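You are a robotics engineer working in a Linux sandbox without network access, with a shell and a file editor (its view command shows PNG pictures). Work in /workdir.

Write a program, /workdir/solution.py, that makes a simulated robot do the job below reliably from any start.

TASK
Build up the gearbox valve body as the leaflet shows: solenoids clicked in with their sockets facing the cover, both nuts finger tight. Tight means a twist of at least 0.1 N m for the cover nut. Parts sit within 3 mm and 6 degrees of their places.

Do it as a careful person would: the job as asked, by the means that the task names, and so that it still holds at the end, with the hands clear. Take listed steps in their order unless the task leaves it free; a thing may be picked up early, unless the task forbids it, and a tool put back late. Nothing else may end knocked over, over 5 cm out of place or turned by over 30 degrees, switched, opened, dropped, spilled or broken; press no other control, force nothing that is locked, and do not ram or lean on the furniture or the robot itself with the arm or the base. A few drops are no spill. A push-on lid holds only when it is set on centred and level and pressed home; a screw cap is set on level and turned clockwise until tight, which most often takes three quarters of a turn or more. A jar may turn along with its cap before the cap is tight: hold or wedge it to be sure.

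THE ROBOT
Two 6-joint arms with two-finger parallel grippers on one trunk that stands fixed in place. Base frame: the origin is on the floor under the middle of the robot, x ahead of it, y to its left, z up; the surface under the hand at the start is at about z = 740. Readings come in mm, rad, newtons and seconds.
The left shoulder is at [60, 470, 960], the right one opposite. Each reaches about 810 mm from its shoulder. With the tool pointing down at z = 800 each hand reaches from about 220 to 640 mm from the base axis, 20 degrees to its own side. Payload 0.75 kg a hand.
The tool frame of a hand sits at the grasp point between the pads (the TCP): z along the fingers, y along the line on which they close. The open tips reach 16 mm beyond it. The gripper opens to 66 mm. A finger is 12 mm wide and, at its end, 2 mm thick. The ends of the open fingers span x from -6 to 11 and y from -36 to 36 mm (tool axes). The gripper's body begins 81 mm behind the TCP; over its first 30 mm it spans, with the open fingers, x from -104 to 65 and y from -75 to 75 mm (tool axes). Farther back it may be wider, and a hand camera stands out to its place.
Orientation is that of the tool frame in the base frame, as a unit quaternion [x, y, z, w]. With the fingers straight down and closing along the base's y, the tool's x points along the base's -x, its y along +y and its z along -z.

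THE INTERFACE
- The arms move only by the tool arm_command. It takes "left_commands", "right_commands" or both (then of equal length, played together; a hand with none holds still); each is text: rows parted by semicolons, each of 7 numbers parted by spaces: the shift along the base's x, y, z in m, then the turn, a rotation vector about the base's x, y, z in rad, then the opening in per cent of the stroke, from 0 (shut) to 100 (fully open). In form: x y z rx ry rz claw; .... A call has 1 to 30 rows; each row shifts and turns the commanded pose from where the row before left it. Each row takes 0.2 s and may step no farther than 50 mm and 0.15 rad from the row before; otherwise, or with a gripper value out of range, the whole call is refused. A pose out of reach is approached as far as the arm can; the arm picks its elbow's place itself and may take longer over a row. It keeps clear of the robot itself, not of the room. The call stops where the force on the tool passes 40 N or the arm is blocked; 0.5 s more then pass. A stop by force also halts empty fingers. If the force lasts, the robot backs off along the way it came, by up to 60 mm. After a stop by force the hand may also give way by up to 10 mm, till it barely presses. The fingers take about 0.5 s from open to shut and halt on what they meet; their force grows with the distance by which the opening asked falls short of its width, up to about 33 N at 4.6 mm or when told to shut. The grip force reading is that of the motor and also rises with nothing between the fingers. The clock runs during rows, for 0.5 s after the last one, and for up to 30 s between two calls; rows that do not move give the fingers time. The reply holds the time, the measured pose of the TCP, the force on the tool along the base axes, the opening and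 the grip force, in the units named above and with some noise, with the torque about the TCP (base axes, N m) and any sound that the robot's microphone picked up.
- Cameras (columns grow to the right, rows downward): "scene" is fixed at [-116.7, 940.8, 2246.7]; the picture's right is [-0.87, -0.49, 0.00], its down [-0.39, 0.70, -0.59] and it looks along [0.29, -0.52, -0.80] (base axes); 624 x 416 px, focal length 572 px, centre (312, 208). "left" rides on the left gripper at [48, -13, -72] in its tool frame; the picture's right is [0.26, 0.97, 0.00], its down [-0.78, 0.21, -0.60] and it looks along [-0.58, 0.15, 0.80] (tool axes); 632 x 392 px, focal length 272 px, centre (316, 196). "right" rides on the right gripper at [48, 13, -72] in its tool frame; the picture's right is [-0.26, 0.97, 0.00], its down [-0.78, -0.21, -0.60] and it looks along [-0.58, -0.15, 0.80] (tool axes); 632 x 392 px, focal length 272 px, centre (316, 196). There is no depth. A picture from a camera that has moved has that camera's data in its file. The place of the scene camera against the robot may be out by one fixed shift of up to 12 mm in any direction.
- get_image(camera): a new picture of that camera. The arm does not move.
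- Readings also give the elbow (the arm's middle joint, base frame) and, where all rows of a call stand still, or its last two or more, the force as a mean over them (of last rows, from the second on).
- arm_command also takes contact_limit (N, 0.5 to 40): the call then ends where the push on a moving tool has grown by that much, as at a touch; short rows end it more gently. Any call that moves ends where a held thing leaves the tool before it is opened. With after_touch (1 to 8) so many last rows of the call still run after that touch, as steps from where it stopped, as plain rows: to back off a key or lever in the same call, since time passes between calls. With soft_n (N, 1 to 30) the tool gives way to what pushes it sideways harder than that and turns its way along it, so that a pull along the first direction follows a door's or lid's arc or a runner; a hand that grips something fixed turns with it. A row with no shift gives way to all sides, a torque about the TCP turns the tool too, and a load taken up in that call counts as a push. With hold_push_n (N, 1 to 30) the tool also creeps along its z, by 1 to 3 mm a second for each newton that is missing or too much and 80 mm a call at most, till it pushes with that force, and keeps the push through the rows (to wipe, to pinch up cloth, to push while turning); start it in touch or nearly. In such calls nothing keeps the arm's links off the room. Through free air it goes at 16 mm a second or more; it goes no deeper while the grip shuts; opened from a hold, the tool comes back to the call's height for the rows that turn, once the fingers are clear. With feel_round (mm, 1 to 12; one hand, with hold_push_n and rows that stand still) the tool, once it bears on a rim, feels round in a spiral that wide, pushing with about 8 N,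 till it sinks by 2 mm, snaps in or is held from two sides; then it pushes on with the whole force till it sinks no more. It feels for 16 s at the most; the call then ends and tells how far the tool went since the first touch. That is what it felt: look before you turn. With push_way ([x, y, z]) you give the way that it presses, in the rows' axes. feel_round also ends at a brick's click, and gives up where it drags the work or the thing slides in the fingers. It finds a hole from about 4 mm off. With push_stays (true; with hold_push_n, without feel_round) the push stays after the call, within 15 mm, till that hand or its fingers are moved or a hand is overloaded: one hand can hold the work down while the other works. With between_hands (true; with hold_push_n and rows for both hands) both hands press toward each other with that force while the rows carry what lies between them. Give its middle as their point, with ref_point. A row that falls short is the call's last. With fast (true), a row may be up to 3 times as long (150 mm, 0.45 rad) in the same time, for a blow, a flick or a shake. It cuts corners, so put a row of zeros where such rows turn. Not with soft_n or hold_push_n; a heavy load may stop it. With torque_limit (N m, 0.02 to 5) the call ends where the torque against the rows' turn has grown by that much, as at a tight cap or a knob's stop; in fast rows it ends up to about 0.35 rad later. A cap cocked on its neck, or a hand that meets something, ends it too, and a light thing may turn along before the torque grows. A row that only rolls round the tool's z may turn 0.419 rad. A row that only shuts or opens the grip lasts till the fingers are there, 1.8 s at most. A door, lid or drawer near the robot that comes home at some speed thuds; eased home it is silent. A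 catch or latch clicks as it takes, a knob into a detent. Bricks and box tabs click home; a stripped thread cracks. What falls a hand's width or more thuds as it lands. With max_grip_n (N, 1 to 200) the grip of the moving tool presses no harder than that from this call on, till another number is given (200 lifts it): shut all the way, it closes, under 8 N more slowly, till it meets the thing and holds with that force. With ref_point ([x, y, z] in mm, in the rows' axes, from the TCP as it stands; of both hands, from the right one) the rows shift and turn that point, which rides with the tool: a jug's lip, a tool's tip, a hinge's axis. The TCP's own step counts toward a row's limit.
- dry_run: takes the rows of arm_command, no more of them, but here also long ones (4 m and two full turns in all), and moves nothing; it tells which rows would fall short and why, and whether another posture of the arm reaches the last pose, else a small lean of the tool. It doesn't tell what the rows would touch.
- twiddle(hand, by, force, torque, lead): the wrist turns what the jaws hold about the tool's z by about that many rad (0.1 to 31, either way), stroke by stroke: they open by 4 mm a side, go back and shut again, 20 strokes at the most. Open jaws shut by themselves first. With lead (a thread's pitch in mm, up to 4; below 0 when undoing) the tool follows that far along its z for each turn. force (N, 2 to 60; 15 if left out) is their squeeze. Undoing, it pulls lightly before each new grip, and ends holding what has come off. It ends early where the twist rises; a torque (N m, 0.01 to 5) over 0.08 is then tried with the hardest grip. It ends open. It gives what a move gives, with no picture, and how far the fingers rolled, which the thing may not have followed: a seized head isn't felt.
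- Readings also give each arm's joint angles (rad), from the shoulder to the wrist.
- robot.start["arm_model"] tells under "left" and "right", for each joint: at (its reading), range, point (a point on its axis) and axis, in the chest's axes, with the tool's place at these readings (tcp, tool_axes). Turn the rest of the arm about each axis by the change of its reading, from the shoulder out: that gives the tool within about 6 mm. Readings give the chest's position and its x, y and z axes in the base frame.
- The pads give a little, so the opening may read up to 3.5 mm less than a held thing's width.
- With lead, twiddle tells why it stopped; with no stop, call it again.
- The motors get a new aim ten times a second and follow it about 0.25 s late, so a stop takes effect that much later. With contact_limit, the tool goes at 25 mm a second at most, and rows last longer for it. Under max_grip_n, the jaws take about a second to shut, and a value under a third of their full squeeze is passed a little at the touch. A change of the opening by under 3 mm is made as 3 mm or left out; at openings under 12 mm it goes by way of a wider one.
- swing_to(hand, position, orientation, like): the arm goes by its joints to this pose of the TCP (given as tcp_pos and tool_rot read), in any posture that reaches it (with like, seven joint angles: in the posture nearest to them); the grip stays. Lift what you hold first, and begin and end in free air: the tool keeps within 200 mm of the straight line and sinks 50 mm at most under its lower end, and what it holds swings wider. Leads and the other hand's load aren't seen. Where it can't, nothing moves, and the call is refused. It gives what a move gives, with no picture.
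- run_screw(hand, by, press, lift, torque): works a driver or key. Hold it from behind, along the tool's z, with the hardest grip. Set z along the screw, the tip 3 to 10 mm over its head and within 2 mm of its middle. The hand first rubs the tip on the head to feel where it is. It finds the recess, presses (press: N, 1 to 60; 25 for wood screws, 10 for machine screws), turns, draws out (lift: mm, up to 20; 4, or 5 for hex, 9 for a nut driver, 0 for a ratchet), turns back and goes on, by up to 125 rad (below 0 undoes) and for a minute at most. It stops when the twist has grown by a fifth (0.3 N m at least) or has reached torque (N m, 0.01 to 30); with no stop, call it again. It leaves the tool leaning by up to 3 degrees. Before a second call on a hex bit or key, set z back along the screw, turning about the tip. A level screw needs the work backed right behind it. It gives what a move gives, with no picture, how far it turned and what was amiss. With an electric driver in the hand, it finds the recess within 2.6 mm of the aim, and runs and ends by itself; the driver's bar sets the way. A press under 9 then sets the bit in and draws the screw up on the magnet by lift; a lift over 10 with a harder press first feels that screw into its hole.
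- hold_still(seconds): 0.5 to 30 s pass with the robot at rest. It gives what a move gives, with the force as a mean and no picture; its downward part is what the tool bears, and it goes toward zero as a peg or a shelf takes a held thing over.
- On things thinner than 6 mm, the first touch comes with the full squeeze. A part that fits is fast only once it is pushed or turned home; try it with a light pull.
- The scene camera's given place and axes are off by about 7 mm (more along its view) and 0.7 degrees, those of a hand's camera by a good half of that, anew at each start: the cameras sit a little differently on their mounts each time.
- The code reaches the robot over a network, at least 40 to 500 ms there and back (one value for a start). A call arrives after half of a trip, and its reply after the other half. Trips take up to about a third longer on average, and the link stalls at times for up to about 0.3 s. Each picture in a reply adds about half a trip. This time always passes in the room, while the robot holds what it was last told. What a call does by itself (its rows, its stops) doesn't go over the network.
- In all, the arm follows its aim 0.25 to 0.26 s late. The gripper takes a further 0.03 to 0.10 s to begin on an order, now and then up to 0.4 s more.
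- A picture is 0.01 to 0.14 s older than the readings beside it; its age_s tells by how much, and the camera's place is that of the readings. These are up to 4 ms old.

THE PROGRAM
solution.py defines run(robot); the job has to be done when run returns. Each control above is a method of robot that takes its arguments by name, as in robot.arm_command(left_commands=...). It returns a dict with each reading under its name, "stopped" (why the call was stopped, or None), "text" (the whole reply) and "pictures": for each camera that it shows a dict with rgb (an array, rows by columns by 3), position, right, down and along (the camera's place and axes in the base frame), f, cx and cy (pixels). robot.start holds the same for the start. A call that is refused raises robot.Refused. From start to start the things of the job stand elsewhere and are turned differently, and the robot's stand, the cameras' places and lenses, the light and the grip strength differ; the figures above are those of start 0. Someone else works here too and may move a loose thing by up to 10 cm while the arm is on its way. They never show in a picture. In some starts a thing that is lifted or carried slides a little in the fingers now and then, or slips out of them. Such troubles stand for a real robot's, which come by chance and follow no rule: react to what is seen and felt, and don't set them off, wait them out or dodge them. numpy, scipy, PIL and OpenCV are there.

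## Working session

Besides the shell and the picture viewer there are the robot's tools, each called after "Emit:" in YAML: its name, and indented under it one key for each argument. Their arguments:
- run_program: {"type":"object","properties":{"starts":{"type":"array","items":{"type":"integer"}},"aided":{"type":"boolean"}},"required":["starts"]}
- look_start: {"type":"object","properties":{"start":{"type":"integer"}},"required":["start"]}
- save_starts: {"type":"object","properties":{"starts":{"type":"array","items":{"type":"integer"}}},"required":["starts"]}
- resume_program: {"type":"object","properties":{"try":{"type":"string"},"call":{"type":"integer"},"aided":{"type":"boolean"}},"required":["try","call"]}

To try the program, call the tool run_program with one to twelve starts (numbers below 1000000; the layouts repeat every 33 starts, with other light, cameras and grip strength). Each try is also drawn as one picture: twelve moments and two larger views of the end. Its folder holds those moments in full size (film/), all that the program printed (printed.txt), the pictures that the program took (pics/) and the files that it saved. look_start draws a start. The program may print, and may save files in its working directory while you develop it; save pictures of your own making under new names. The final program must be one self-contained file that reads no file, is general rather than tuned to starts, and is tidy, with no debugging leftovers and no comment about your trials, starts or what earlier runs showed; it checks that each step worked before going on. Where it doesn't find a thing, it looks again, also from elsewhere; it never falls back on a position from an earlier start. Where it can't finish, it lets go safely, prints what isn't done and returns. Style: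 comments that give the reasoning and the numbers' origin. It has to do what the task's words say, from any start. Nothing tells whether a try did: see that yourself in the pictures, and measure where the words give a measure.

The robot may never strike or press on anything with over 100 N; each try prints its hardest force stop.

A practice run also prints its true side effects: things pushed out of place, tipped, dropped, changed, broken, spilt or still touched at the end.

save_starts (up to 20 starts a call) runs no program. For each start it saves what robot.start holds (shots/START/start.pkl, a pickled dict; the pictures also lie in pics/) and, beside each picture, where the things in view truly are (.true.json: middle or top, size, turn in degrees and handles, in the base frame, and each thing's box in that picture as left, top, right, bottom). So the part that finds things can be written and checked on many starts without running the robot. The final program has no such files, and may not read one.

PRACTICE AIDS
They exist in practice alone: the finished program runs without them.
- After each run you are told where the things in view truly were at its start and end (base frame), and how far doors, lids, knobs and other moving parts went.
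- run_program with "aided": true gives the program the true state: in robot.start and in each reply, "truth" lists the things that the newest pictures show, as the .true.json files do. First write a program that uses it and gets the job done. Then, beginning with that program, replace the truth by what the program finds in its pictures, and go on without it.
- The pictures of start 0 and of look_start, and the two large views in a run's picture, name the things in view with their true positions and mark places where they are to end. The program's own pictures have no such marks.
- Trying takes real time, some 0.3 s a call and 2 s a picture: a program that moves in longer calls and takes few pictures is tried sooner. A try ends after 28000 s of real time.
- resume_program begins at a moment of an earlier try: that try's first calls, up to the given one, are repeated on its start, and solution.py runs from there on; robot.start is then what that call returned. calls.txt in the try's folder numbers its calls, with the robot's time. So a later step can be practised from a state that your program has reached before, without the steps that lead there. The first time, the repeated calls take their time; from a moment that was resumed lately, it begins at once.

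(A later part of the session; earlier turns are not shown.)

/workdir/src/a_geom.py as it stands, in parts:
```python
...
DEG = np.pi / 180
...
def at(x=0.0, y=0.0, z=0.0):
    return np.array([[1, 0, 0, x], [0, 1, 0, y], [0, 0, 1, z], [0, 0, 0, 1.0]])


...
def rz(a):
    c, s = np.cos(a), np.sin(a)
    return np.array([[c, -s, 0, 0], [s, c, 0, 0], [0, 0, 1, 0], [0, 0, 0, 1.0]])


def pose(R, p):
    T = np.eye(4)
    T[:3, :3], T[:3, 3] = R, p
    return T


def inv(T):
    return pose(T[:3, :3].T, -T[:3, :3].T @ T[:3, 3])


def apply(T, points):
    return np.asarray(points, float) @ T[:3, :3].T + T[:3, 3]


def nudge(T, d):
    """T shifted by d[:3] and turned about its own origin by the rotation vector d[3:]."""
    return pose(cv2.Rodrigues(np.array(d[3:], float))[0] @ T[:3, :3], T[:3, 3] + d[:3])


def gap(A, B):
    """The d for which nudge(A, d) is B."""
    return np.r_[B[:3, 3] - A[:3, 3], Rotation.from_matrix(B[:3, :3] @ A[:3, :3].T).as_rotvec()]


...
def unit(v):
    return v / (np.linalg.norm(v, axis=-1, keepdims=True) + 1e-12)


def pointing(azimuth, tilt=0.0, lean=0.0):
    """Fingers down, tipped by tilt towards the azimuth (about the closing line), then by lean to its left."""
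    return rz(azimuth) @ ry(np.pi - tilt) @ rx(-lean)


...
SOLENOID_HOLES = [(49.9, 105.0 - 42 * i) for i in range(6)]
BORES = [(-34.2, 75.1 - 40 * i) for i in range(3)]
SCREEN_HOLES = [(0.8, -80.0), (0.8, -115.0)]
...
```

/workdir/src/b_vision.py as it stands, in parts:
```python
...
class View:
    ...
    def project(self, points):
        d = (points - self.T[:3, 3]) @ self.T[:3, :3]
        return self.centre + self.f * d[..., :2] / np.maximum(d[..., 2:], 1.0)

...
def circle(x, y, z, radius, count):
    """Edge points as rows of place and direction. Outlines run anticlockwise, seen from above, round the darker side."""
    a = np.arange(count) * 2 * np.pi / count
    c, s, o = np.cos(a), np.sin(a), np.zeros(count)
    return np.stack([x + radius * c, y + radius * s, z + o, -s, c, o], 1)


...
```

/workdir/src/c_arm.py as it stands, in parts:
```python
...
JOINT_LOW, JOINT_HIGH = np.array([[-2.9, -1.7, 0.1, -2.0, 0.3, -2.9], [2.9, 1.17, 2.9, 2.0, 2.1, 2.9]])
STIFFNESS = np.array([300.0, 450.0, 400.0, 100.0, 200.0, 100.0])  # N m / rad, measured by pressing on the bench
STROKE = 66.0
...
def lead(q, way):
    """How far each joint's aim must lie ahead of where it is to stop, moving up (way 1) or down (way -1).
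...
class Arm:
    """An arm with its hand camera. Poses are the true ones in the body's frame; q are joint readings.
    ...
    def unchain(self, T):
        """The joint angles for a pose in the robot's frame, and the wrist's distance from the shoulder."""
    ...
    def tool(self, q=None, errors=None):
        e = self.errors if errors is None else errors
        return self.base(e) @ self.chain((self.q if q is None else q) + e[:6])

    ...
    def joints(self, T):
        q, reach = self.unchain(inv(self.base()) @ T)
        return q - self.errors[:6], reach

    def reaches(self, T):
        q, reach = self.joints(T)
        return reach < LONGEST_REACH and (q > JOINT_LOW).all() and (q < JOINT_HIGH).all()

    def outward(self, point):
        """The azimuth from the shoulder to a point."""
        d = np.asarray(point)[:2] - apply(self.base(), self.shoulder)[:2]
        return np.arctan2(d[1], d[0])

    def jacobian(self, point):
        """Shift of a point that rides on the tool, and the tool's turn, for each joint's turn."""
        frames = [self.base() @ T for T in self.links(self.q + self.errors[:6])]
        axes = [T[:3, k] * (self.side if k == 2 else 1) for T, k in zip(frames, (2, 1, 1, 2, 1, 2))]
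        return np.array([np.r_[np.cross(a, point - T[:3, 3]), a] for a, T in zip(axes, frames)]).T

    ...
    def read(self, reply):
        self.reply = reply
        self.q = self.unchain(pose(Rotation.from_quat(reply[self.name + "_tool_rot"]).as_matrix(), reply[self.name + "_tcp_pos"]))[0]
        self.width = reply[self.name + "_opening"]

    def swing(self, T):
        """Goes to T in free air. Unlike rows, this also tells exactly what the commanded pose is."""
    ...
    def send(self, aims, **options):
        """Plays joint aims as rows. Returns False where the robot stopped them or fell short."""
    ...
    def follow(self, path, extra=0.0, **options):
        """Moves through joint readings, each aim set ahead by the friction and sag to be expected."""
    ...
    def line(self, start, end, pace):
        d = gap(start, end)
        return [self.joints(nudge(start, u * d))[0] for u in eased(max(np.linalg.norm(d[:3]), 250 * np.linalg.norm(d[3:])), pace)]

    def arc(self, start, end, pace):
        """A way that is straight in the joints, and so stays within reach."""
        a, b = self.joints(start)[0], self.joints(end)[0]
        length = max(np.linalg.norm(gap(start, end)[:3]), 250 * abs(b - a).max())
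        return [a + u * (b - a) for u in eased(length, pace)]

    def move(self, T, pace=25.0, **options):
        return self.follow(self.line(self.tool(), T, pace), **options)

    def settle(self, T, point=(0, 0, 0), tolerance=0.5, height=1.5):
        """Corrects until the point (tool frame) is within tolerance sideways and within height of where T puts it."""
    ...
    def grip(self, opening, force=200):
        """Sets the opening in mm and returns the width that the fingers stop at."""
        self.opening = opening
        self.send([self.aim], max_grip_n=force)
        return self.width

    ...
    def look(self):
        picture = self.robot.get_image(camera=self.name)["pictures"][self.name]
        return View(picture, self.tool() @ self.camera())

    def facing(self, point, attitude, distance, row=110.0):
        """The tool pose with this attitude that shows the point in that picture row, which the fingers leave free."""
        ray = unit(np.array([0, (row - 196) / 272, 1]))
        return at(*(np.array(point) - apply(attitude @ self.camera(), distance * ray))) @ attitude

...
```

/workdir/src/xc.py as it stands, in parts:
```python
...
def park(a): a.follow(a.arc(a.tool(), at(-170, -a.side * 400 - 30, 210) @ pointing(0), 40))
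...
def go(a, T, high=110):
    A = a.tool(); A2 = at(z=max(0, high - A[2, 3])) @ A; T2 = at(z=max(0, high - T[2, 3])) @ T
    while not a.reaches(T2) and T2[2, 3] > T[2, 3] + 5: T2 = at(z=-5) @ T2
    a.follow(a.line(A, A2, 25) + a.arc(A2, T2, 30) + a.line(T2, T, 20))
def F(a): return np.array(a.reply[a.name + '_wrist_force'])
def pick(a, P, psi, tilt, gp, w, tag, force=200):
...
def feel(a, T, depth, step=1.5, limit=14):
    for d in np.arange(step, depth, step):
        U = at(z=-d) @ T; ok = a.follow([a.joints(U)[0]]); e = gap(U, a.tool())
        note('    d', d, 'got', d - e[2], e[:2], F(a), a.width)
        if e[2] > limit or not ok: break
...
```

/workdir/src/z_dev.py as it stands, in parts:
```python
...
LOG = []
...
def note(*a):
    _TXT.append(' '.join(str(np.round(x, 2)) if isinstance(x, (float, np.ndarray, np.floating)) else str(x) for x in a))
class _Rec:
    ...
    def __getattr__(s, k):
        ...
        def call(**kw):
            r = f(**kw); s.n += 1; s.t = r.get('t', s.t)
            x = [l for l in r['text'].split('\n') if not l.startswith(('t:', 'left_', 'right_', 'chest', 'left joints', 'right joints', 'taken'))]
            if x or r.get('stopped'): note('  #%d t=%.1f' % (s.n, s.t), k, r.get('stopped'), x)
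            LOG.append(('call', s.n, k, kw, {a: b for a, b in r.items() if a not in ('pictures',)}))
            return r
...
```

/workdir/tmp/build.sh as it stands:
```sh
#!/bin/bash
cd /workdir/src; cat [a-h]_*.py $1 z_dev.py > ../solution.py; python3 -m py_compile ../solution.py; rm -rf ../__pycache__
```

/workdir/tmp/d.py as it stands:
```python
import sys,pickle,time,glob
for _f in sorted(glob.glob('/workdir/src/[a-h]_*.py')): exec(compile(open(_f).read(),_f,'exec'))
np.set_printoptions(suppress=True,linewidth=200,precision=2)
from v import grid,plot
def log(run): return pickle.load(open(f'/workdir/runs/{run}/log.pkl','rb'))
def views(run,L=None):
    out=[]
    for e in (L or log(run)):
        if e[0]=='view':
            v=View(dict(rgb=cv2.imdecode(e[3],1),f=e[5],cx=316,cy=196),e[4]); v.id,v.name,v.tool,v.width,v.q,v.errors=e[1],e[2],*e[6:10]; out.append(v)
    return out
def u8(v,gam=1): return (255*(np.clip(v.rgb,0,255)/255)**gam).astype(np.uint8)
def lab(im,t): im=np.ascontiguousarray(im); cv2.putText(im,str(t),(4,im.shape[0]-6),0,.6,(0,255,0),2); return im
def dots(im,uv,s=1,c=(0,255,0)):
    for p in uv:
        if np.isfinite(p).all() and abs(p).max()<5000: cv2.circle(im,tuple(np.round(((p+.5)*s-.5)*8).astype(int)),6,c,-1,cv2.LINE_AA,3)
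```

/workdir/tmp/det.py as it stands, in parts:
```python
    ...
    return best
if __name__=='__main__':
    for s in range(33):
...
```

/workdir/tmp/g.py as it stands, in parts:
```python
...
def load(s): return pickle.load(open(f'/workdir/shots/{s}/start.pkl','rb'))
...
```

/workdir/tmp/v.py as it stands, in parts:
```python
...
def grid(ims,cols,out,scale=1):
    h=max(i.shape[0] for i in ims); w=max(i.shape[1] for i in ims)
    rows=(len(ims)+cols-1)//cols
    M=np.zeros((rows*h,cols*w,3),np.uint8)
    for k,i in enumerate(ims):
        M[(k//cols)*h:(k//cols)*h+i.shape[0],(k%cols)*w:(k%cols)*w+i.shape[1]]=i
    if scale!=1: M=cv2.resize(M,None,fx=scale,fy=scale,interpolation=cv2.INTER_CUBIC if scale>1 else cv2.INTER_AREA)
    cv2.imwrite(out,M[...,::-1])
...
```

View /workdir/runs/012_start0/film.png

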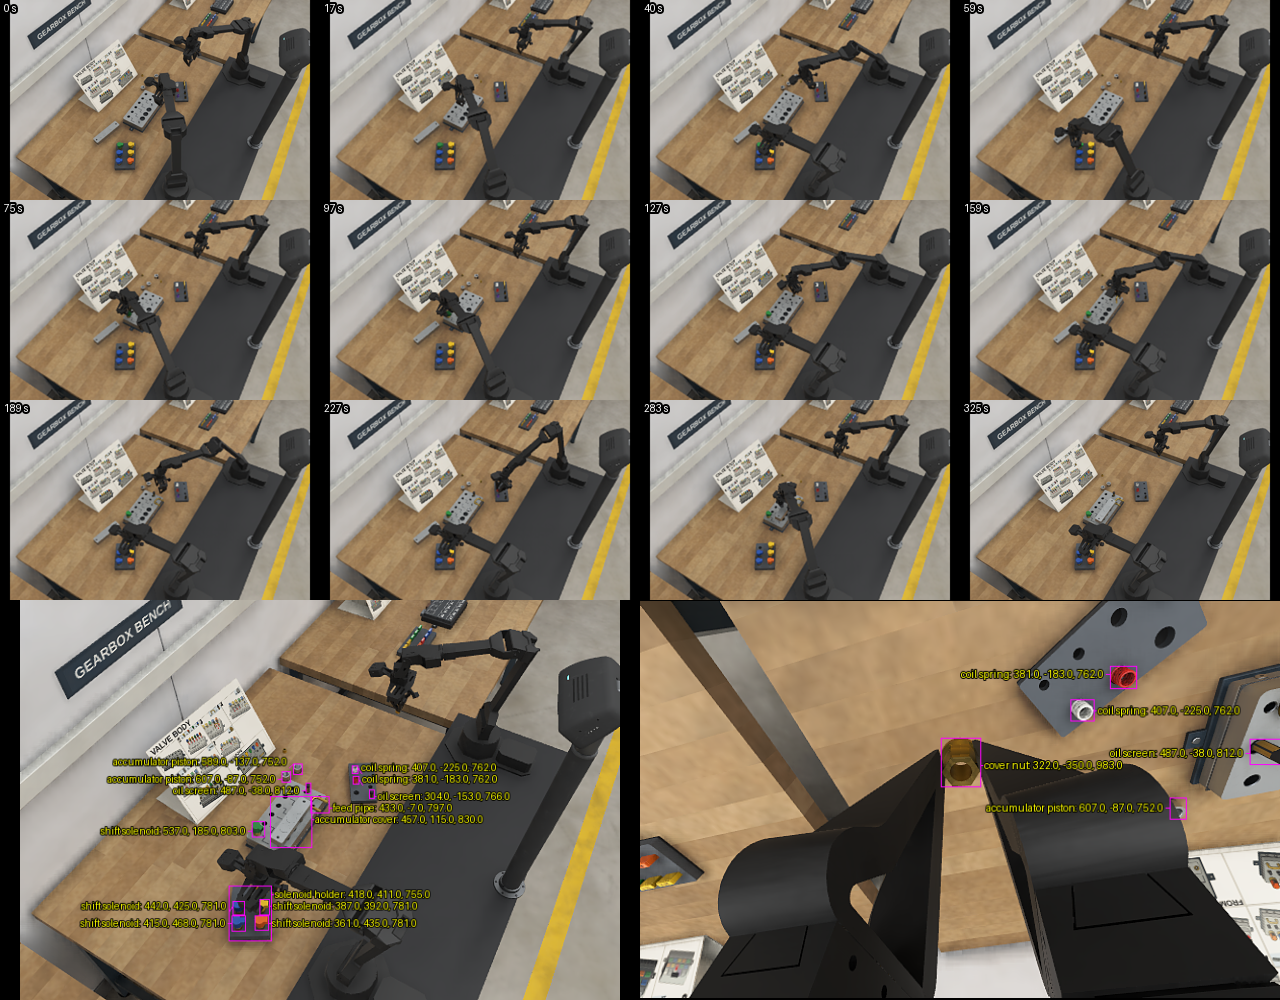

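```bash
cd /workdir/tmp; cat > a17.py <<'E'
from d import *
class R0: pass
def analyse(run,name,last):
    L=log(run); r=R0(); first=[e for e in L if e[0]=='call'][0][4]; r.start=first
    a=Arm(r,name); C=None; out=[]
    for e in L:
        if e[0]!='call' or e[1]>last: continue
        _,n,k,kw,rep=e
        if k=='swing_to' and kw['hand']==name: C=pose(Rotation.from_quat(kw['orientation']).as_matrix(),kw['position'])
        elif k=='arm_command' and name+'_commands' in kw and C is not None:
            for row in kw[name+'_commands'].split(';'):
                v=np.array(row.split(),float); C=nudge(C,v[:6]*[1e3,1e3,1e3,1,1,1])
        else: continue
        a.read(rep); aim=a.unchain(C)[0]
        J=a.jacobian(a.tool()[:3,3]); tau=J.T@np.r_[np.array(rep[name+'_wrist_force'])/1e3,rep[name+'_moment']]
        out.append(np.r_[n,(aim-a.q-(lead(a.q,np.ones(6))+lead(a.q,-np.ones(6)))/2)*1e3,tau,rep[name+'_wrist_force']])
    return np.array(out)
o=analyse('011_start0','left',90)
print(o[-16:])
for j in range(6): print(j,np.polyfit(o[:,1+j]/1e3,-o[:,7+j],1),np.corrcoef(o[:,1+j],o[:,7+j])[0,1])
E
OMP_NUM_THREADS=1 python3 a17.py
cat > a18.py <<'E'
from d import *
V={v.id:v for v in views('012_start0')}
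def side(v,p,w=24,z0=-8,z1=56,s=8,gam=.8):
    d=unit((np.array(p)-v.T[:2,3])); r=np.array([d[1],-d[0]])
    u,z=np.meshgrid(np.arange(-w,w,1/s),np.arange(z1,z0,-1/s))
    P=np.stack([p[0]+u*r[0],p[1]+u*r[1],z],-1)
    im=cv2.remap(u8(v,gam),*v.project(P).astype(np.float32).transpose(2,0,1),cv2.INTER_CUBIC)
    for zz in range(int(np.ceil(z0/5))*5,z1,5): cv2.line(im,(0,int((z1-zz)*s)),(12 if zz%10 else 24,int((z1-zz)*s)),(0,255,0)); 
    for zz in range(int(np.ceil(z0/10))*10,z1,10): cv2.putText(im,str(zz),(26,int((z1-zz)*s)+4),0,.4,(0,255,0))
    for uu in range(-20,21,5): cv2.line(im,(int((uu+w)*s),0),(int((uu+w)*s),12 if uu else 30),(0,255,0))
    return lab(im,'%d el%.0f'%(v.id,np.degrees(np.arctan2(v.T[2,3]-20,np.linalg.norm(p-v.T[:2,3])))))
if __name__=='__main__':
  grid([side(V[144],(-34.2,-43)),side(V[177],(-34.2,-43)),side(V[157],(49.9,105)),side(V[177],(49.9,105)),side(V[157],(-34.2,-4.9)),side(V[144],(-34.2,-4.9)),side(V[177],(-34.2,-4.9)),side(V[126],(0.8,-115))],4,'a.png')
E
OMP_NUM_THREADS=1 python3 a18.py
```

```text
[[ 75.    -3.25  16.11   6.3   -3.7    5.21   0.01   0.46  -1.    -1.19   0.16  -0.73  -0.02   2.2   -2.2    0.9 ]
 [ 76.    -3.08  18.2   -1.14  -2.71   5.27   0.1    0.21  -1.96  -1.95   0.15  -0.91   0.02   3.8   -2.7    2.5 ]
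 [ 77.    -2.79  17.16 -10.86  -3.71   5.48   0.56  -0.37   0.13   0.4   -0.11   0.36   0.02  -1.     1.3    0.2 ]
 [ 78.    -3.39  19.09   1.23  -2.73   2.    -0.17   0.28  -0.86  -0.89   0.13  -0.38   0.01   1.9   -1.7    1.2 ]
 [ 79.    -3.21  19.41   4.05  -2.72   5.87   0.01   0.54  -2.66  -1.21   0.2    0.08   0.01  -1.6   -0.2    4.7 ]
 [ 80.    -3.21  21.15   5.82  -2.72   2.35   0.     0.04  -3.57  -2.35   0.13  -0.49   0.04   2.1   -1.4    5.8 ]
 [ 81.    -3.09  24.56   2.05  -1.48   1.93  -0.07   0.51  -6.73  -4.16   0.2   -0.46  -0.01   3.2   -2.9   11.7 ]
 [ 82.    -3.09  26.45   3.87   4.52   5.21  -0.07  -0.31  -7.73  -4.28  -0.3   -0.24  -0.02   1.5   -0.2   13.5 ]
 [ 83.    -2.12  27.52   6.92   1.74  -6.68   1.48  -0.03  -5.47  -2.87  -0.08   0.06  -0.01   0.5   -0.2    9.9 ]
 [ 84.    -2.47  31.03   5.29   2.74  -6.82   0.94  -0.21  -6.02  -2.89  -0.17   0.42   0.01  -0.1    0.5   11.4 ]
 [ 85.    -2.38  32.47   7.66   2.74 -10.62  -0.98  -0.57  -6.75  -3.16  -0.24   0.56   0.03  -0.1    1.2   12.9 ]
 [ 86.    -2.44  33.56  10.35   2.74 -14.4   -1.06   0.38  -8.58  -3.77   0.04   0.89   0.02  -2.4    0.6   16.5 ]
 [ 87.    -2.44  35.33  11.72   2.74 -17.55  -1.06   0.24  -9.13  -3.97   0.07   0.99   0.05  -2.7    1.    17.6 ]
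 [ 88.    -2.22  38.03  11.33   1.97 -17.13  -0.64  -0.02 -10.3   -4.45   0.02   1.1    0.05  -3.     1.7   19.8 ]
 [ 89.    -2.23  41.15  10.8    2.98 -17.99  -0.86  -0.33  -9.08  -3.15  -0.12   1.73   0.05  -5.7    3.9   18.3 ]
 [ 90.    -1.29  40.25   8.73   0.18 -15.8    0.75   0.09  -0.57  -1.3    0.07  -0.9    0.     4.5   -2.8    0.1 ]]
0 [28.82  0.04] -0.1980060561297116
1 [117.9   -0.25] -0.627882480882003
2 [141.56   1.12] -0.7173628200110385
3 [19.88  0.01] -0.5028173828757418
4 [26.64 -0.03] -0.21796943022779605
5 [ 0.31 -0.  ] -0.036745862174269915
```

View /workdir/tmp/a.png

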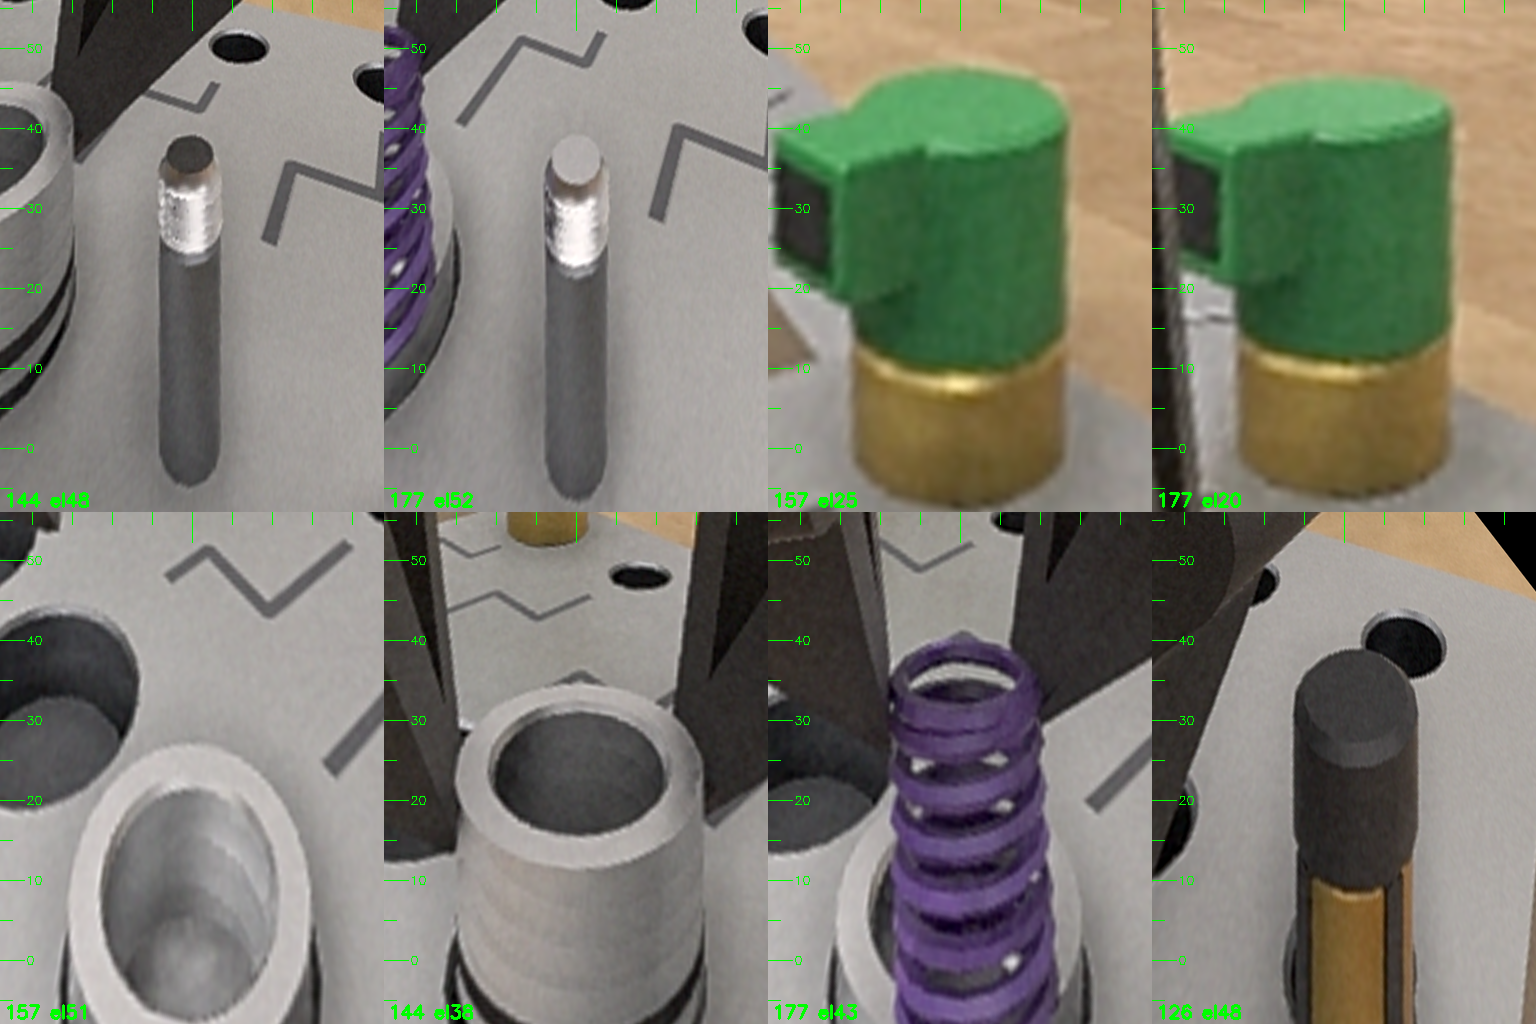

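```bash
cd /workdir/src; python3 - <<'E'
import pickle,numpy as np
L=pickle.load(open('/workdir/runs/012_start0/log.pkl','rb'))
E={}
for e in L:
    if e[0]=='view' and e[1]>36: E.setdefault(e[2],e[9].tolist())
open('xr.py','w').write('''
def resumed(robot):
    arms = [Arm(robot, 'left'), Arm(robot, 'right')]
    for a in arms: a.errors = np.array(%r[a.name]); a.swing(at(z=5) @ a.tool())
    return arms
'''%E)
s=open('z_dev.py').read()
s=s.replace("'taken'))","'taken', 'stops so far'))")
open('z_dev.py','w').write(s)
s=open('c_arm.py').read()
s=s.replace("STIFFNESS = np.array([300.0, 450.0, 400.0, 100.0, 200.0, 100.0])  # N m / rad, measured by pressing on the bench","STIFFNESS = np.array([300.0, 280.0, 380.0, 60.0, 65.0, 60.0])  # N m / rad, roughly: torque over lag while pressing")
open('c_arm.py','w').write(s)
E
cat > x4.py <<'E'
def press(a, p, forces, T=None):
    q = a.joints(T)[0] if T is not None else a.q.copy(); A = a.tool(); J = a.jacobian(np.array(p, float))
    for f in forces:
        ok = a.send([q + lead(q, a.way) + a.trim + J[:3].T @ [0, 0, -f] / 1000 / STIFFNESS] * 2)
        note('   press', f, gap(A, a.tool()) * [1, 1, 1, 57, 57, 57], 'z', a.tool()[2, 3], F(a), a.width)
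        if not ok: break
def relax(a):
    a.send([a.q + (lead(a.q, np.ones(6)) + lead(a.q, -np.ones(6))) / 2 + a.trim]); note('   relaxed', a.tool()[2, 3], F(a))
def drop(a, w):
    relax(a); a.grip(w); note('  released', a.tool()[2, 3], a.look().id); a.move(at(z=45) @ a.tool(), 10); note('  after', a.look().id)
def down(a, T, d, pace=3):
    U = at(z=-d) @ T; a.follow(a.line(T, U, pace)); note('   down', d, gap(U, a.tool()) * [1, 1, 1, 57, 57, 57], 'z', a.tool()[2, 3], F(a), a.width)
    return U
def inspect(a, p, tilts=(-15, 10)):
    a.opening = 66
    for t in tilts:
        T = a.facing(p, pointing(a.outward(p), t * DEG), 190, 100)
        if a.reaches(T): go(a, T, 120); note('  inspect', a.look().id)
def hover(a, T, high=110):
    go(a, T, high); a.settle(T, tolerance=.8); note('hover', T[2, 3], a.joints(T)[1], gap(T, a.tool())[:3], a.look().id)
def run(robot):
    L, R = resumed(robot)
    W = lambda x, y, z: at(x - 489, y - 80, z - 790)
    yaw = 31 * DEG
    P = W(442, 425, 814) @ rz(yaw) @ at(2.5, 0, 0)
    G = pick(L, P @ at(z=-12), 0, 0, (2.5, 4), 28, 'solenoid') @ at(z=12)
    T = at(*SOLENOID_HOLES[0], 66 + 5) @ inv(G); hover(L, T, 130)
    down(L, T, 27)
    press(L, (*SOLENOID_HOLES[0], 0), (5, 10, 15, 20, 25, 30, 35))
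    note(L.look().id); drop(L, 40)
    L.grip(8); T = at(*SOLENOID_HOLES[0], 50) @ pointing(0) @ at(-2.5, 0, -16); L.move(T, 8); T = down(L, T, 7)
    press(L, (*SOLENOID_HOLES[0], 40), (5, 15, 25, 30, 35, 38)); relax(L); L.move(at(z=40) @ L.tool())
    inspect(L, (50, 105, 20)); park(L)
    # screen
    P = W(326, -185, 786)
    G = pick(R, P @ at(z=-7), 31 * DEG, 25, (2.5, 9), 14, 'screen') @ at(z=7)
    T = at(*SCREEN_HOLES[1], 40 + 5) @ rz(.25) @ inv(G); hover(R, T, 100)
    feel(R, T, 45, 3, limit=6)
    press(R, (*SCREEN_HOLES[1], 0), (5, 10, 15, 20))
    drop(R, 26)
    # pipe
    P = W(361, -242, 799) @ rz(yaw)
    G = pick(R, P @ at(0, -10, -7), np.pi / 2, 25, (2.5, 5), 10, 'pipe') @ at(0, 10, 7)
    T = at(-49.2, -98, 53 + 5) @ inv(G); hover(R, T, 110)
    feel(R, T, 45, 3, limit=6)
    press(R, (-49.2, -108, 30), (5, 10, 15))
    drop(R, 26); inspect(R, (-30, -100, 10))
    # piston
    P = W(580, -229, 764)
    G = pick(R, P @ at(z=-3), .9, 35, (4, 12), 30, 'piston') @ at(z=3)
    T = at(*BORES[2], 24 + 5) @ rz(.1) @ inv(G); hover(R, T, 90)
    feel(R, T, 35, 3, limit=6); press(R, (*BORES[2], 0), (5, 10, 15, 20)); drop(R, 42)
    inspect(R, (-34, -10, 10))
E
/workdir/tmp/build.sh "xc.py xr.py x4.py"; sed -n 34,38p ../runs/012_start0/calls.txt | cut -c1-150
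```

```text
34 50.9 s arm_command
35 51.0 s get_image
36 54.3 s arm_command
37 57.9 s arm_command
38 58.0 s get_image
```

Emit:
resume_program:
  try: "012_start0"
  call: 36

```text
start 0: the program ran to its end; ended at 218 s after 153 calls; force stops 0; side effects: none; picture: runs/013_start0/film.png
truly, at the start (base frame, mm): accumulator piston middle [607.0, -87.0, 752.0], turned -97.0 degrees; coil spring middle [381.0, -180.0, 762.0], turned -59.0 degrees; accumulator piston middle [589.0, -137.0, 752.0], turned -99.0 degrees; coil spring middle [408.0, -223.0, 762.0], turned -59.0 degrees; accumulator piston middle [580.0, -229.0, 752.0], turned -61.0 degrees; coil spring middle [355.0, -137.0, 762.0], turned -59.0 degrees; oil screen middle [305.0, -151.0, 766.0], turned -59.0 degrees; oil screen middle [326.0, -185.0, 766.0], turned -59.0 degrees; feed pipe middle [361.0, -242.0, 772.0], turned -59.0 degrees; accumulator cover middle [609.0, 335.0, 755.0], turned -104.0 degrees; shift solenoid middle [415.0, 468.0, 781.0], turned -59.0 degrees; shift solenoid middle [442.0, 425.0, 781.0], turned -59.0 degrees; shift solenoid middle [468.0, 383.0, 781.0], turned -59.0 degrees; shift solenoid middle [361.0, 435.0, 781.0], turned -59.0 degrees; shift solenoid middle [387.0, 392.0, 781.0], turned -59.0 degrees; shift solenoid middle [413.0, 349.0, 781.0], turned -59.0 degrees
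truly, at the end (base frame, mm): accumulator piston middle [607.0, -87.0, 752.0], turned -97.0 degrees; coil spring middle [383.0, -183.0, 762.0], turned -57.0 degrees; accumulator piston middle [589.0, -137.0, 752.0], turned -99.0 degrees; coil spring middle [410.0, -225.0, 762.0], turned -58.0 degrees; accumulator piston middle [458.0, 75.0, 796.0], turned -53.0 degrees; coil spring middle [357.0, -141.0, 762.0], turned -58.0 degrees; oil screen middle [306.0, -156.0, 766.0], turned -60.0 degrees; accumulator cover middle [609.0, 335.0, 755.0], turned -104.0 degrees; shift solenoid middle [415.0, 468.0, 781.0], turned -59.0 degrees; shift solenoid middle [537.0, 185.0, 803.0], turned -90.0 degrees; shift solenoid middle [468.0, 383.0, 781.0], turned -59.0 degrees; shift solenoid middle [361.0, 435.0, 781.0], turned -59.0 degrees; shift solenoid middle [387.0, 392.0, 781.0], turned -59.0 degrees; shift solenoid middle [413.0, 349.0, 781.0], turned -59.0 degrees; solenoid holder middle [418.0, 411.0, 755.0], turned -59.0 degrees; spring holder middle [362.0, -196.0, 749.0], turned -58.0 degrees
```

```bash
cd /workdir; cat runs/013_start0/notes.txt | cut -c1-200; cd tmp; cat > a16.py <<'E'
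from d import *
import sys
V={v.id:v for v in views(sys.argv[1])}
ids=[int(i) for i in sys.argv[2:]] or sorted(V)
grid([lab(u8(V[i]),i) for i in ids],3,'a.png',0.85)
E
```

```text
solenoid pre 4
solenoid pre2 7
  at [-0.65 -0.47 -0.56] [1.4 1.5 2. ] 9
  width 26.5 33.2 [-0.24 -0.17  0.42] 11
  lifted 26.5 [ 1.6 -0.3 -4.8] 13
hover 62.58 570.75 [-0.12 -0.84 -0.79] 22
   down 27 [ 0.71 -0.68  3.17  0.02 -0.39  0.11] z 38.74 [ 2.2 -0.4  2.8] 26.5
   press 5 [ 0.09 -0.   -0.37 -0.12 -0.23 -0.01] z 38.37 [-0.6 -0.4 10.9] 26.5
   press 10 [ 0.19  0.1  -0.29 -0.12 -0.11  0.11] z 38.45 [-4.6  1.5 12.2] 26.5
   press 15 [ 0.09  0.1  -0.39 -0.   -0.11  0.11] z 38.35 [ 0.8 -1.9 17. ] 26.5
  #27 t=84.6 arm_command None ['heard: snap']
   press 20 [ 0.69  0.3  -1.58 -0.12 -0.23  0.11] z 37.17 [ 1.8 -0.3 19.9] 26.5
   press 25 [ 0.68  0.41 -1.68 -0.12 -0.23  0.11] z 37.07 [-2.5 -0.1 22.4] 26.5
   press 30 [ 0.68  0.41 -1.68 -0.12 -0.23  0.11] z 37.07 [ 3.3 -2.6 26.9] 26.5
   press 35 [ 0.78  0.4  -2.18 -0.   -0.23  0.11] z 36.56 [-5.1  2.5 30.1] 26.9
31
   relaxed 36.57 [-0.4  0.2  0.2]
  released 36.57 34
  after 36
   down 7 [-0.24  0.2   1.38 -0.27 -0.18 -0.02] z 60.38 [-5.2  3.   4.4] 7.1
   press 5 [ 0.1  0.  -0.1  0.  -0.   0. ] z 60.28 [-1.9  0.4 12. ] 7.5
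   press 15 [ 0.1   0.11 -0.1  -0.23  0.    0.  ] z 60.28 [-2.   1.4 17.8] 7.5
   press 25 [ 0.3   0.11 -0.2  -0.11  0.    0.  ] z 60.18 [ 2.  -1.  29.9] 7.5
   press 30 [ 0.2   0.21 -0.1  -0.11  0.    0.  ] z 60.28 [-8.1  3.8 29.3] 7.1
   press 35 [ 0.2   0.31 -0.1  -0.11  0.    0.  ] z 60.28 [-4.5  3.2 32. ] 7.1
   press 38 [ 0.3   0.31 -0.1  -0.11  0.    0.  ] z 60.28 [-2.1  0.6 34.8] 7.1
   relaxed 61.27 [-3.7  2.3 -1. ]
  inspect 49
screen pre 52
screen pre2 55
  at [-1.    1.08 -0.32] [0.3 0.4 1.5] 57
  width 12.6 33.2 [-1.05  0.14 -0.73] 59
  lifted 12.6 [ 0.4 -0.6 -3.3] 61
hover 47.94 535.74 [-0.37 -0.57 -1.22] 65
    d 3 got 3.08 [-0.11 -0.34] [0.7 1.5 1.7] 12.6
    d 6 got 4.78 [-0.4  -0.55] [-1.1 -2.6  5. ] 12.6
    d 9 got 5.25 [0.44 0.39] [-0.5 -0.2  3.6] 12.6
    d 12 got 6.23 [1.08 0.64] [-1.7 -0.5  5.7] 12.6
    d 15 got 11.96 [0.59 0.83] [1.3 1.5 2.4] 12.6
    d 18 got 16.36 [0.52 0.98] [-0.2  1.   2.1] 12.6
    d 21 got 18.96 [0.84 1.05] [0.7 1.7 2.3] 12.6
    d 24 got 21.36 [0.86 1.23] [1.6 2.1 2.3] 12.6
    d 27 got 23.86 [0.58 1.08] [1.8 2.9 3.3] 12.6
    d 30 got 26.55 [0.91 1.13] [1.4 3.3 2.3] 12.6
    d 33 got 28.46 [0.82 1.31] [0.9 1.7 3.9] 12.6
    d 36 got 28.46 [1.02 1.41] [-2.  -1.9  9.1] 12.6
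   press 5 [ 0.21  0.27 -0.1   0.09 -0.2  -0.03] z 19.39 [-0.8 -0.4 10.3] 12.6
   press 10 [ 0.11  0.18 -0.09  0.01 -0.15  0.23] z 19.4 [ 1.2  0.8 12.8] 12.6
   press 15 [ 0.09  0.07 -0.01 -0.03 -0.28  0.1 ] z 19.48 [-1.7  0.5 18. ] 12.6
   press 20 [-0.02 -0.07  0.08 -0.19  0.04  0.2 ] z 19.57 [ 1.9  3.1 17.9] 12.6
   relaxed 19.28 [ 0.4 -0.2  1.3]
  released 18.98 84
  after 86
pipe pre 89
pipe pre2 91
  at [-0.72  0.89 -0.42] [1.2 0.5 1.8] 93
  width 8.2 32.9 [-0.    1.44  0.31] 95
  lifted 8.2 [ 0.2  0.1 -3.8] 97
hover 56.28 532.58 [-0.18 -0.42  0.01] 103
    d 3 got 2.24 [-0.31 -1.03] [-0.9 -1.1  1. ] 8.2
    d 6 got 3.89 [ 0.73 -1.02] [-4.6 -4.   1.3] 8.2
    d 9 got 4.11 [1.65 1.38] [-2.5 -2.5  2. ] 7.8
    d 12 got 9.26 [-0.93  1.51] [0.2 0.5 1.5] 7.8
    d 15 got 12.29 [-1.02  1.2 ] [1.6 1.9 1.6] 7.8
    d 18 got 15.91 [-0.97  0.96] [1.2 1.3 1.2] 7.8
    d 21 got 18.12 [-0.84  1.03] [1.2 2.  3.1] 7.8
    d 24 got 20.93 [-0.79  1.38] [0.6 0.5 1.5] 7.8
    d 27 got 22.94 [-0.67  1.46] [0.  1.5 1.7] 7.8
    d 30 got 26.85 [-0.02  1.51] [0.5 1.2 2.7] 7.8
    d 33 got 27.85 [0.31 1.86] [1.1 1.9 4.4] 7.5
    d 36 got 29.45 [0.14 2.75] [-1.1  0.4  5.6] 7.5
   press 5 [ 0.34 -0.05 -0.09  0.17 -0.14 -0.12] z 26.74 [0.5 1.1 5.1] 7.5
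   press 10 [-0.04 -0.05 -1.39  0.16  0.01 -0.09] z 25.44 [2.6 3.  9.6] 6.8
   press 15 [-0.53 -0.05 -3.51  0.08  0.09 -0.08] z 23.32 [ 1.4  2.6 13.7] 6.1
   relaxed 23.82 [-0.3 -0.7 -2.6]
  released 23.82 121
  after 123
  inspect 125
piston pre 127
piston pre2 130
  at [-0.25 -0.53  0.55] [-3.9 -1.3  2.8] 132
  width 28.6 33.3 [-0.38 -1.59 -0.13] 134
  lifted 28.6 [ 3.7  0.9 -3.2] 136
hover 38.25 562.86 [-0.72 -0.07 -1.06] 138
    d 3 got 4.14 [-1.07 -0.  ] [-0.2 -1.   1.5] 28.6
    d 6 got 5.12 [-0.22  0.34] [2.  1.6 2.8] 28.6
    d 9 got 7.42 [0.21 0.7 ] [1.6 1.7 2.8] 28.6
    d 12 got 9.52 [0.13 0.78] [ 0.  -0.1  4.4] 28.6
    d 15 got 11.0 [0.58 0.93] [ 0.7 -0.2  5.7] 28.6
    d 18 got 11.41 [0.68 1.41] [-3.9 -3.8  7.3] 28.6
   press 5 [ 0.04 -0.12 -0.18 -0.05 -0.16  0.43] z 26.67 [ 1.1  2.4 10.4] 28.6
   press 10 [ 0.01 -0.1  -0.29 -0.17 -0.22  0.5 ] z 26.55 [-1.3 -0.9 13.6] 28.6
   press 15 [-0.28 -0.19 -0.49 -0.51 -0.58  1.31] z 26.35 [-0.4  0.7 17.9] 28.6
   press 20 [-0.47 -0.33 -0.64 -0.9  -0.67  1.44] z 26.2 [ 1.6  3.  19.7] 28.6
   relaxed 26.01 [1.1 0.5 0.6]
  released 25.61 151
  after 153
cpu 0.84
```

```bash
cd /workdir/tmp; OMP_NUM_THREADS=1 python3 a16.py 013_start0 22 49 65 86 95 103 121 125 132 134 136 138 151 153
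```

```text
(no output)
```

View /workdir/tmp/a.png

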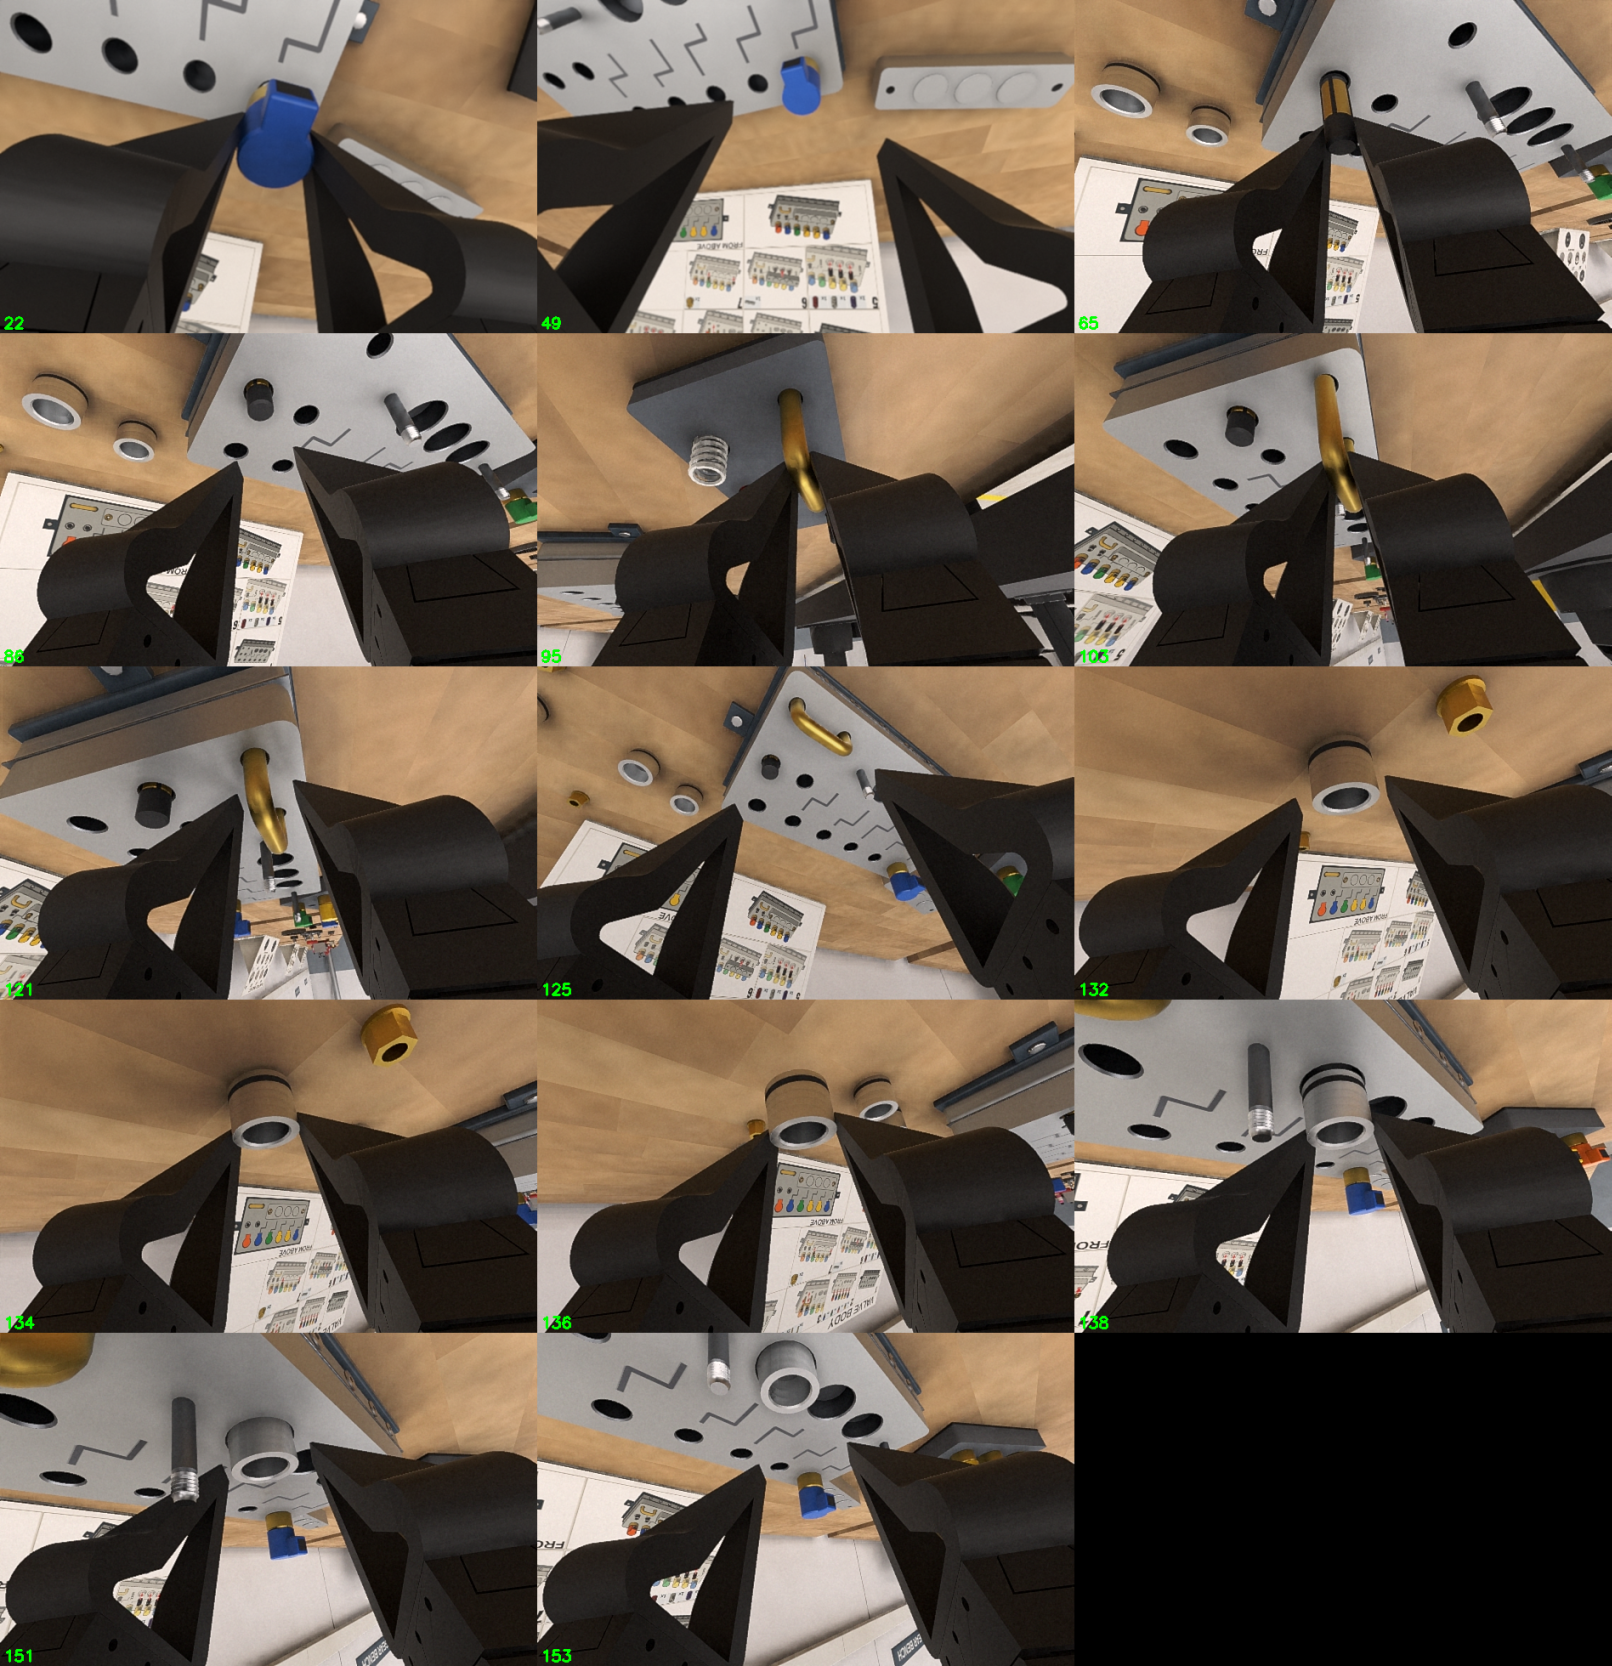

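```bash
cd /workdir/src; cat > x5.py <<'E'
def run(robot):
    L, R = resumed(robot)
    p = np.array([-170, 60, 160.])
    V = R.facing(p + [0, 0, 50], pointing(R.outward(p), 62 * DEG), 300, 120); note(R.reaches(V), V[:3, 3]); R.follow(R.arc(R.tool(), V, 40))
    az = R.outward(p)
    for turn, w in ((-90, 66), (-180, 66), (-180, 20), (-225, 30), (-135, 30)):
        L.opening = w
        T = at(*p) @ pointing(az + turn * DEG); note(L.reaches(T)); L.follow(L.arc(L.tool(), T, 40)); note(R.look().id); LOG.append(('held', L.tool()))
    park(L)
    def inspect(a, p, tilts, dist):
        a.opening = 66
        for turn, t in tilts:
            T = a.facing(p, pointing(a.outward(p) + turn * DEG, t * DEG), dist, 110)
            if a.reaches(T): go(a, T, 120); note('  inspect', a.look().id)
    W = lambda x, y, z: np.array([x - 489, y - 80, z - 790.])
    inspect(R, W(355, -200, 775), ((0, 0), (0, 30), (-40, 30), (40, 20)), 170)
    inspect(R, W(550, -220, 750), ((0, 0), (0, 25)), 150); park(R)
    inspect(L, W(609, 335, 765), ((0, 0), (0, 30)), 190)
    inspect(L, W(420, 400, 800), ((0, 0), (0, 30), (50, 30)), 170)
    inspect(L, np.array([-34, 113, 20.]), ((0, 0), (0, 30), (-40, 20)), 140)
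E
/workdir/tmp/build.sh "xc.py xr.py x5.py"
```

```text
(no output)
```

Emit:
resume_program:
  try: "012_start0"
  call: 36

```text
start 0: the program ran to its end; ended at 146 s after 40 calls; force stops 0; side effects: none; picture: runs/014_start0/film.png
truly, at the start (base frame, mm): accumulator piston middle [607.0, -87.0, 752.0], turned -97.0 degrees; coil spring middle [381.0, -180.0, 762.0], turned -59.0 degrees; accumulator piston middle [589.0, -137.0, 752.0], turned -99.0 degrees; coil spring middle [408.0, -223.0, 762.0], turned -59.0 degrees; accumulator piston middle [580.0, -229.0, 752.0], turned -61.0 degrees; coil spring middle [355.0, -137.0, 762.0], turned -59.0 degrees; oil screen middle [305.0, -151.0, 766.0], turned -59.0 degrees; oil screen middle [326.0, -185.0, 766.0], turned -59.0 degrees; feed pipe middle [361.0, -242.0, 772.0], turned -59.0 degrees; accumulator cover middle [609.0, 335.0, 755.0], turned -104.0 degrees; shift solenoid middle [415.0, 468.0, 781.0], turned -59.0 degrees; shift solenoid middle [442.0, 425.0, 781.0], turned -59.0 degrees; shift solenoid middle [468.0, 383.0, 781.0], turned -59.0 degrees; shift solenoid middle [361.0, 435.0, 781.0], turned -59.0 degrees; shift solenoid middle [387.0, 392.0, 781.0], turned -59.0 degrees; shift solenoid middle [413.0, 349.0, 781.0], turned -59.0 degrees
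truly, at the end (base frame, mm): accumulator piston middle [607.0, -87.0, 752.0], turned -97.0 degrees; coil spring middle [381.0, -180.0, 762.0], turned -59.0 degrees; accumulator piston middle [589.0, -137.0, 752.0], turned -99.0 degrees; coil spring middle [408.0, -223.0, 762.0], turned -59.0 degrees; accumulator piston middle [580.0, -229.0, 752.0], turned -61.0 degrees; coil spring middle [355.0, -137.0, 762.0], turned -59.0 degrees; oil screen middle [305.0, -151.0, 766.0], turned -59.0 degrees; oil screen middle [326.0, -185.0, 766.0], turned -59.0 degrees; feed pipe middle [361.0, -242.0, 772.0], turned -59.0 degrees; accumulator cover middle [609.0, 335.0, 755.0], turned -104.0 degrees; shift solenoid middle [415.0, 468.0, 781.0], turned -59.0 degrees; shift solenoid middle [442.0, 425.0, 781.0], turned -59.0 degrees; shift solenoid middle [468.0, 383.0, 781.0], turned -59.0 degrees; shift solenoid middle [361.0, 435.0, 781.0], turned -59.0 degrees; shift solenoid middle [387.0, 392.0, 781.0], turned -59.0 degrees; shift solenoid middle [413.0, 349.0, 781.0], turned -59.0 degrees
```

```bash
cd /workdir; cat runs/014_start0/notes.txt | cut -c1-200; cd tmp; cat > a19.py <<'E'
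from d import *
L=log('014_start0'); V=views('',L); H=[e[1] for e in L if e[0]=='held']
ims=[]
for v,T in zip(V[:3],H):
    s=3; e=apply(inv(T),v.T[:3,3]); ax=0 if abs(e[1])>abs(e[0]) else 1; print(e)
    u,z=np.meshgrid(np.arange(-120,120,1/s),np.arange(-170,30,1/s)); P=np.zeros(u.shape+(3,)); P[...,ax]=u; P[...,2]=z
    im=cv2.remap(u8(v,.5),*v.project(apply(T,P)).astype(np.float32).transpose(2,0,1),cv2.INTER_CUBIC)
    for k in range(-120,120,20):
        for m in range(-160,30,20): cv2.circle(im,((k+120)*s,(m+170)*s),2 if k and m else 3,(0,255,0) if k and m else (255,0,0),-1)
    ims.append(lab(im,'xy'[ax]))
ims.append(u8(V[3],.5))
grid(ims,2,'a.png')
E
OMP_NUM_THREADS=1 python3 a19.py
```

```text
False [-261.44 -117.43  260.02]
True
5
True
7
True
9
True
11
True
13
  inspect 16
  inspect 18
  inspect 21
  inspect 23
  inspect 25
  inspect 28
  inspect 30
  inspect 32
  inspect 34
  inspect 36
  inspect 38
  inspect 40
cpu 0.39
[  26.85 -296.48  -88.99]
[-296.55  -26.78  -94.05]
[-296.21  -25.83  -90.36]
```

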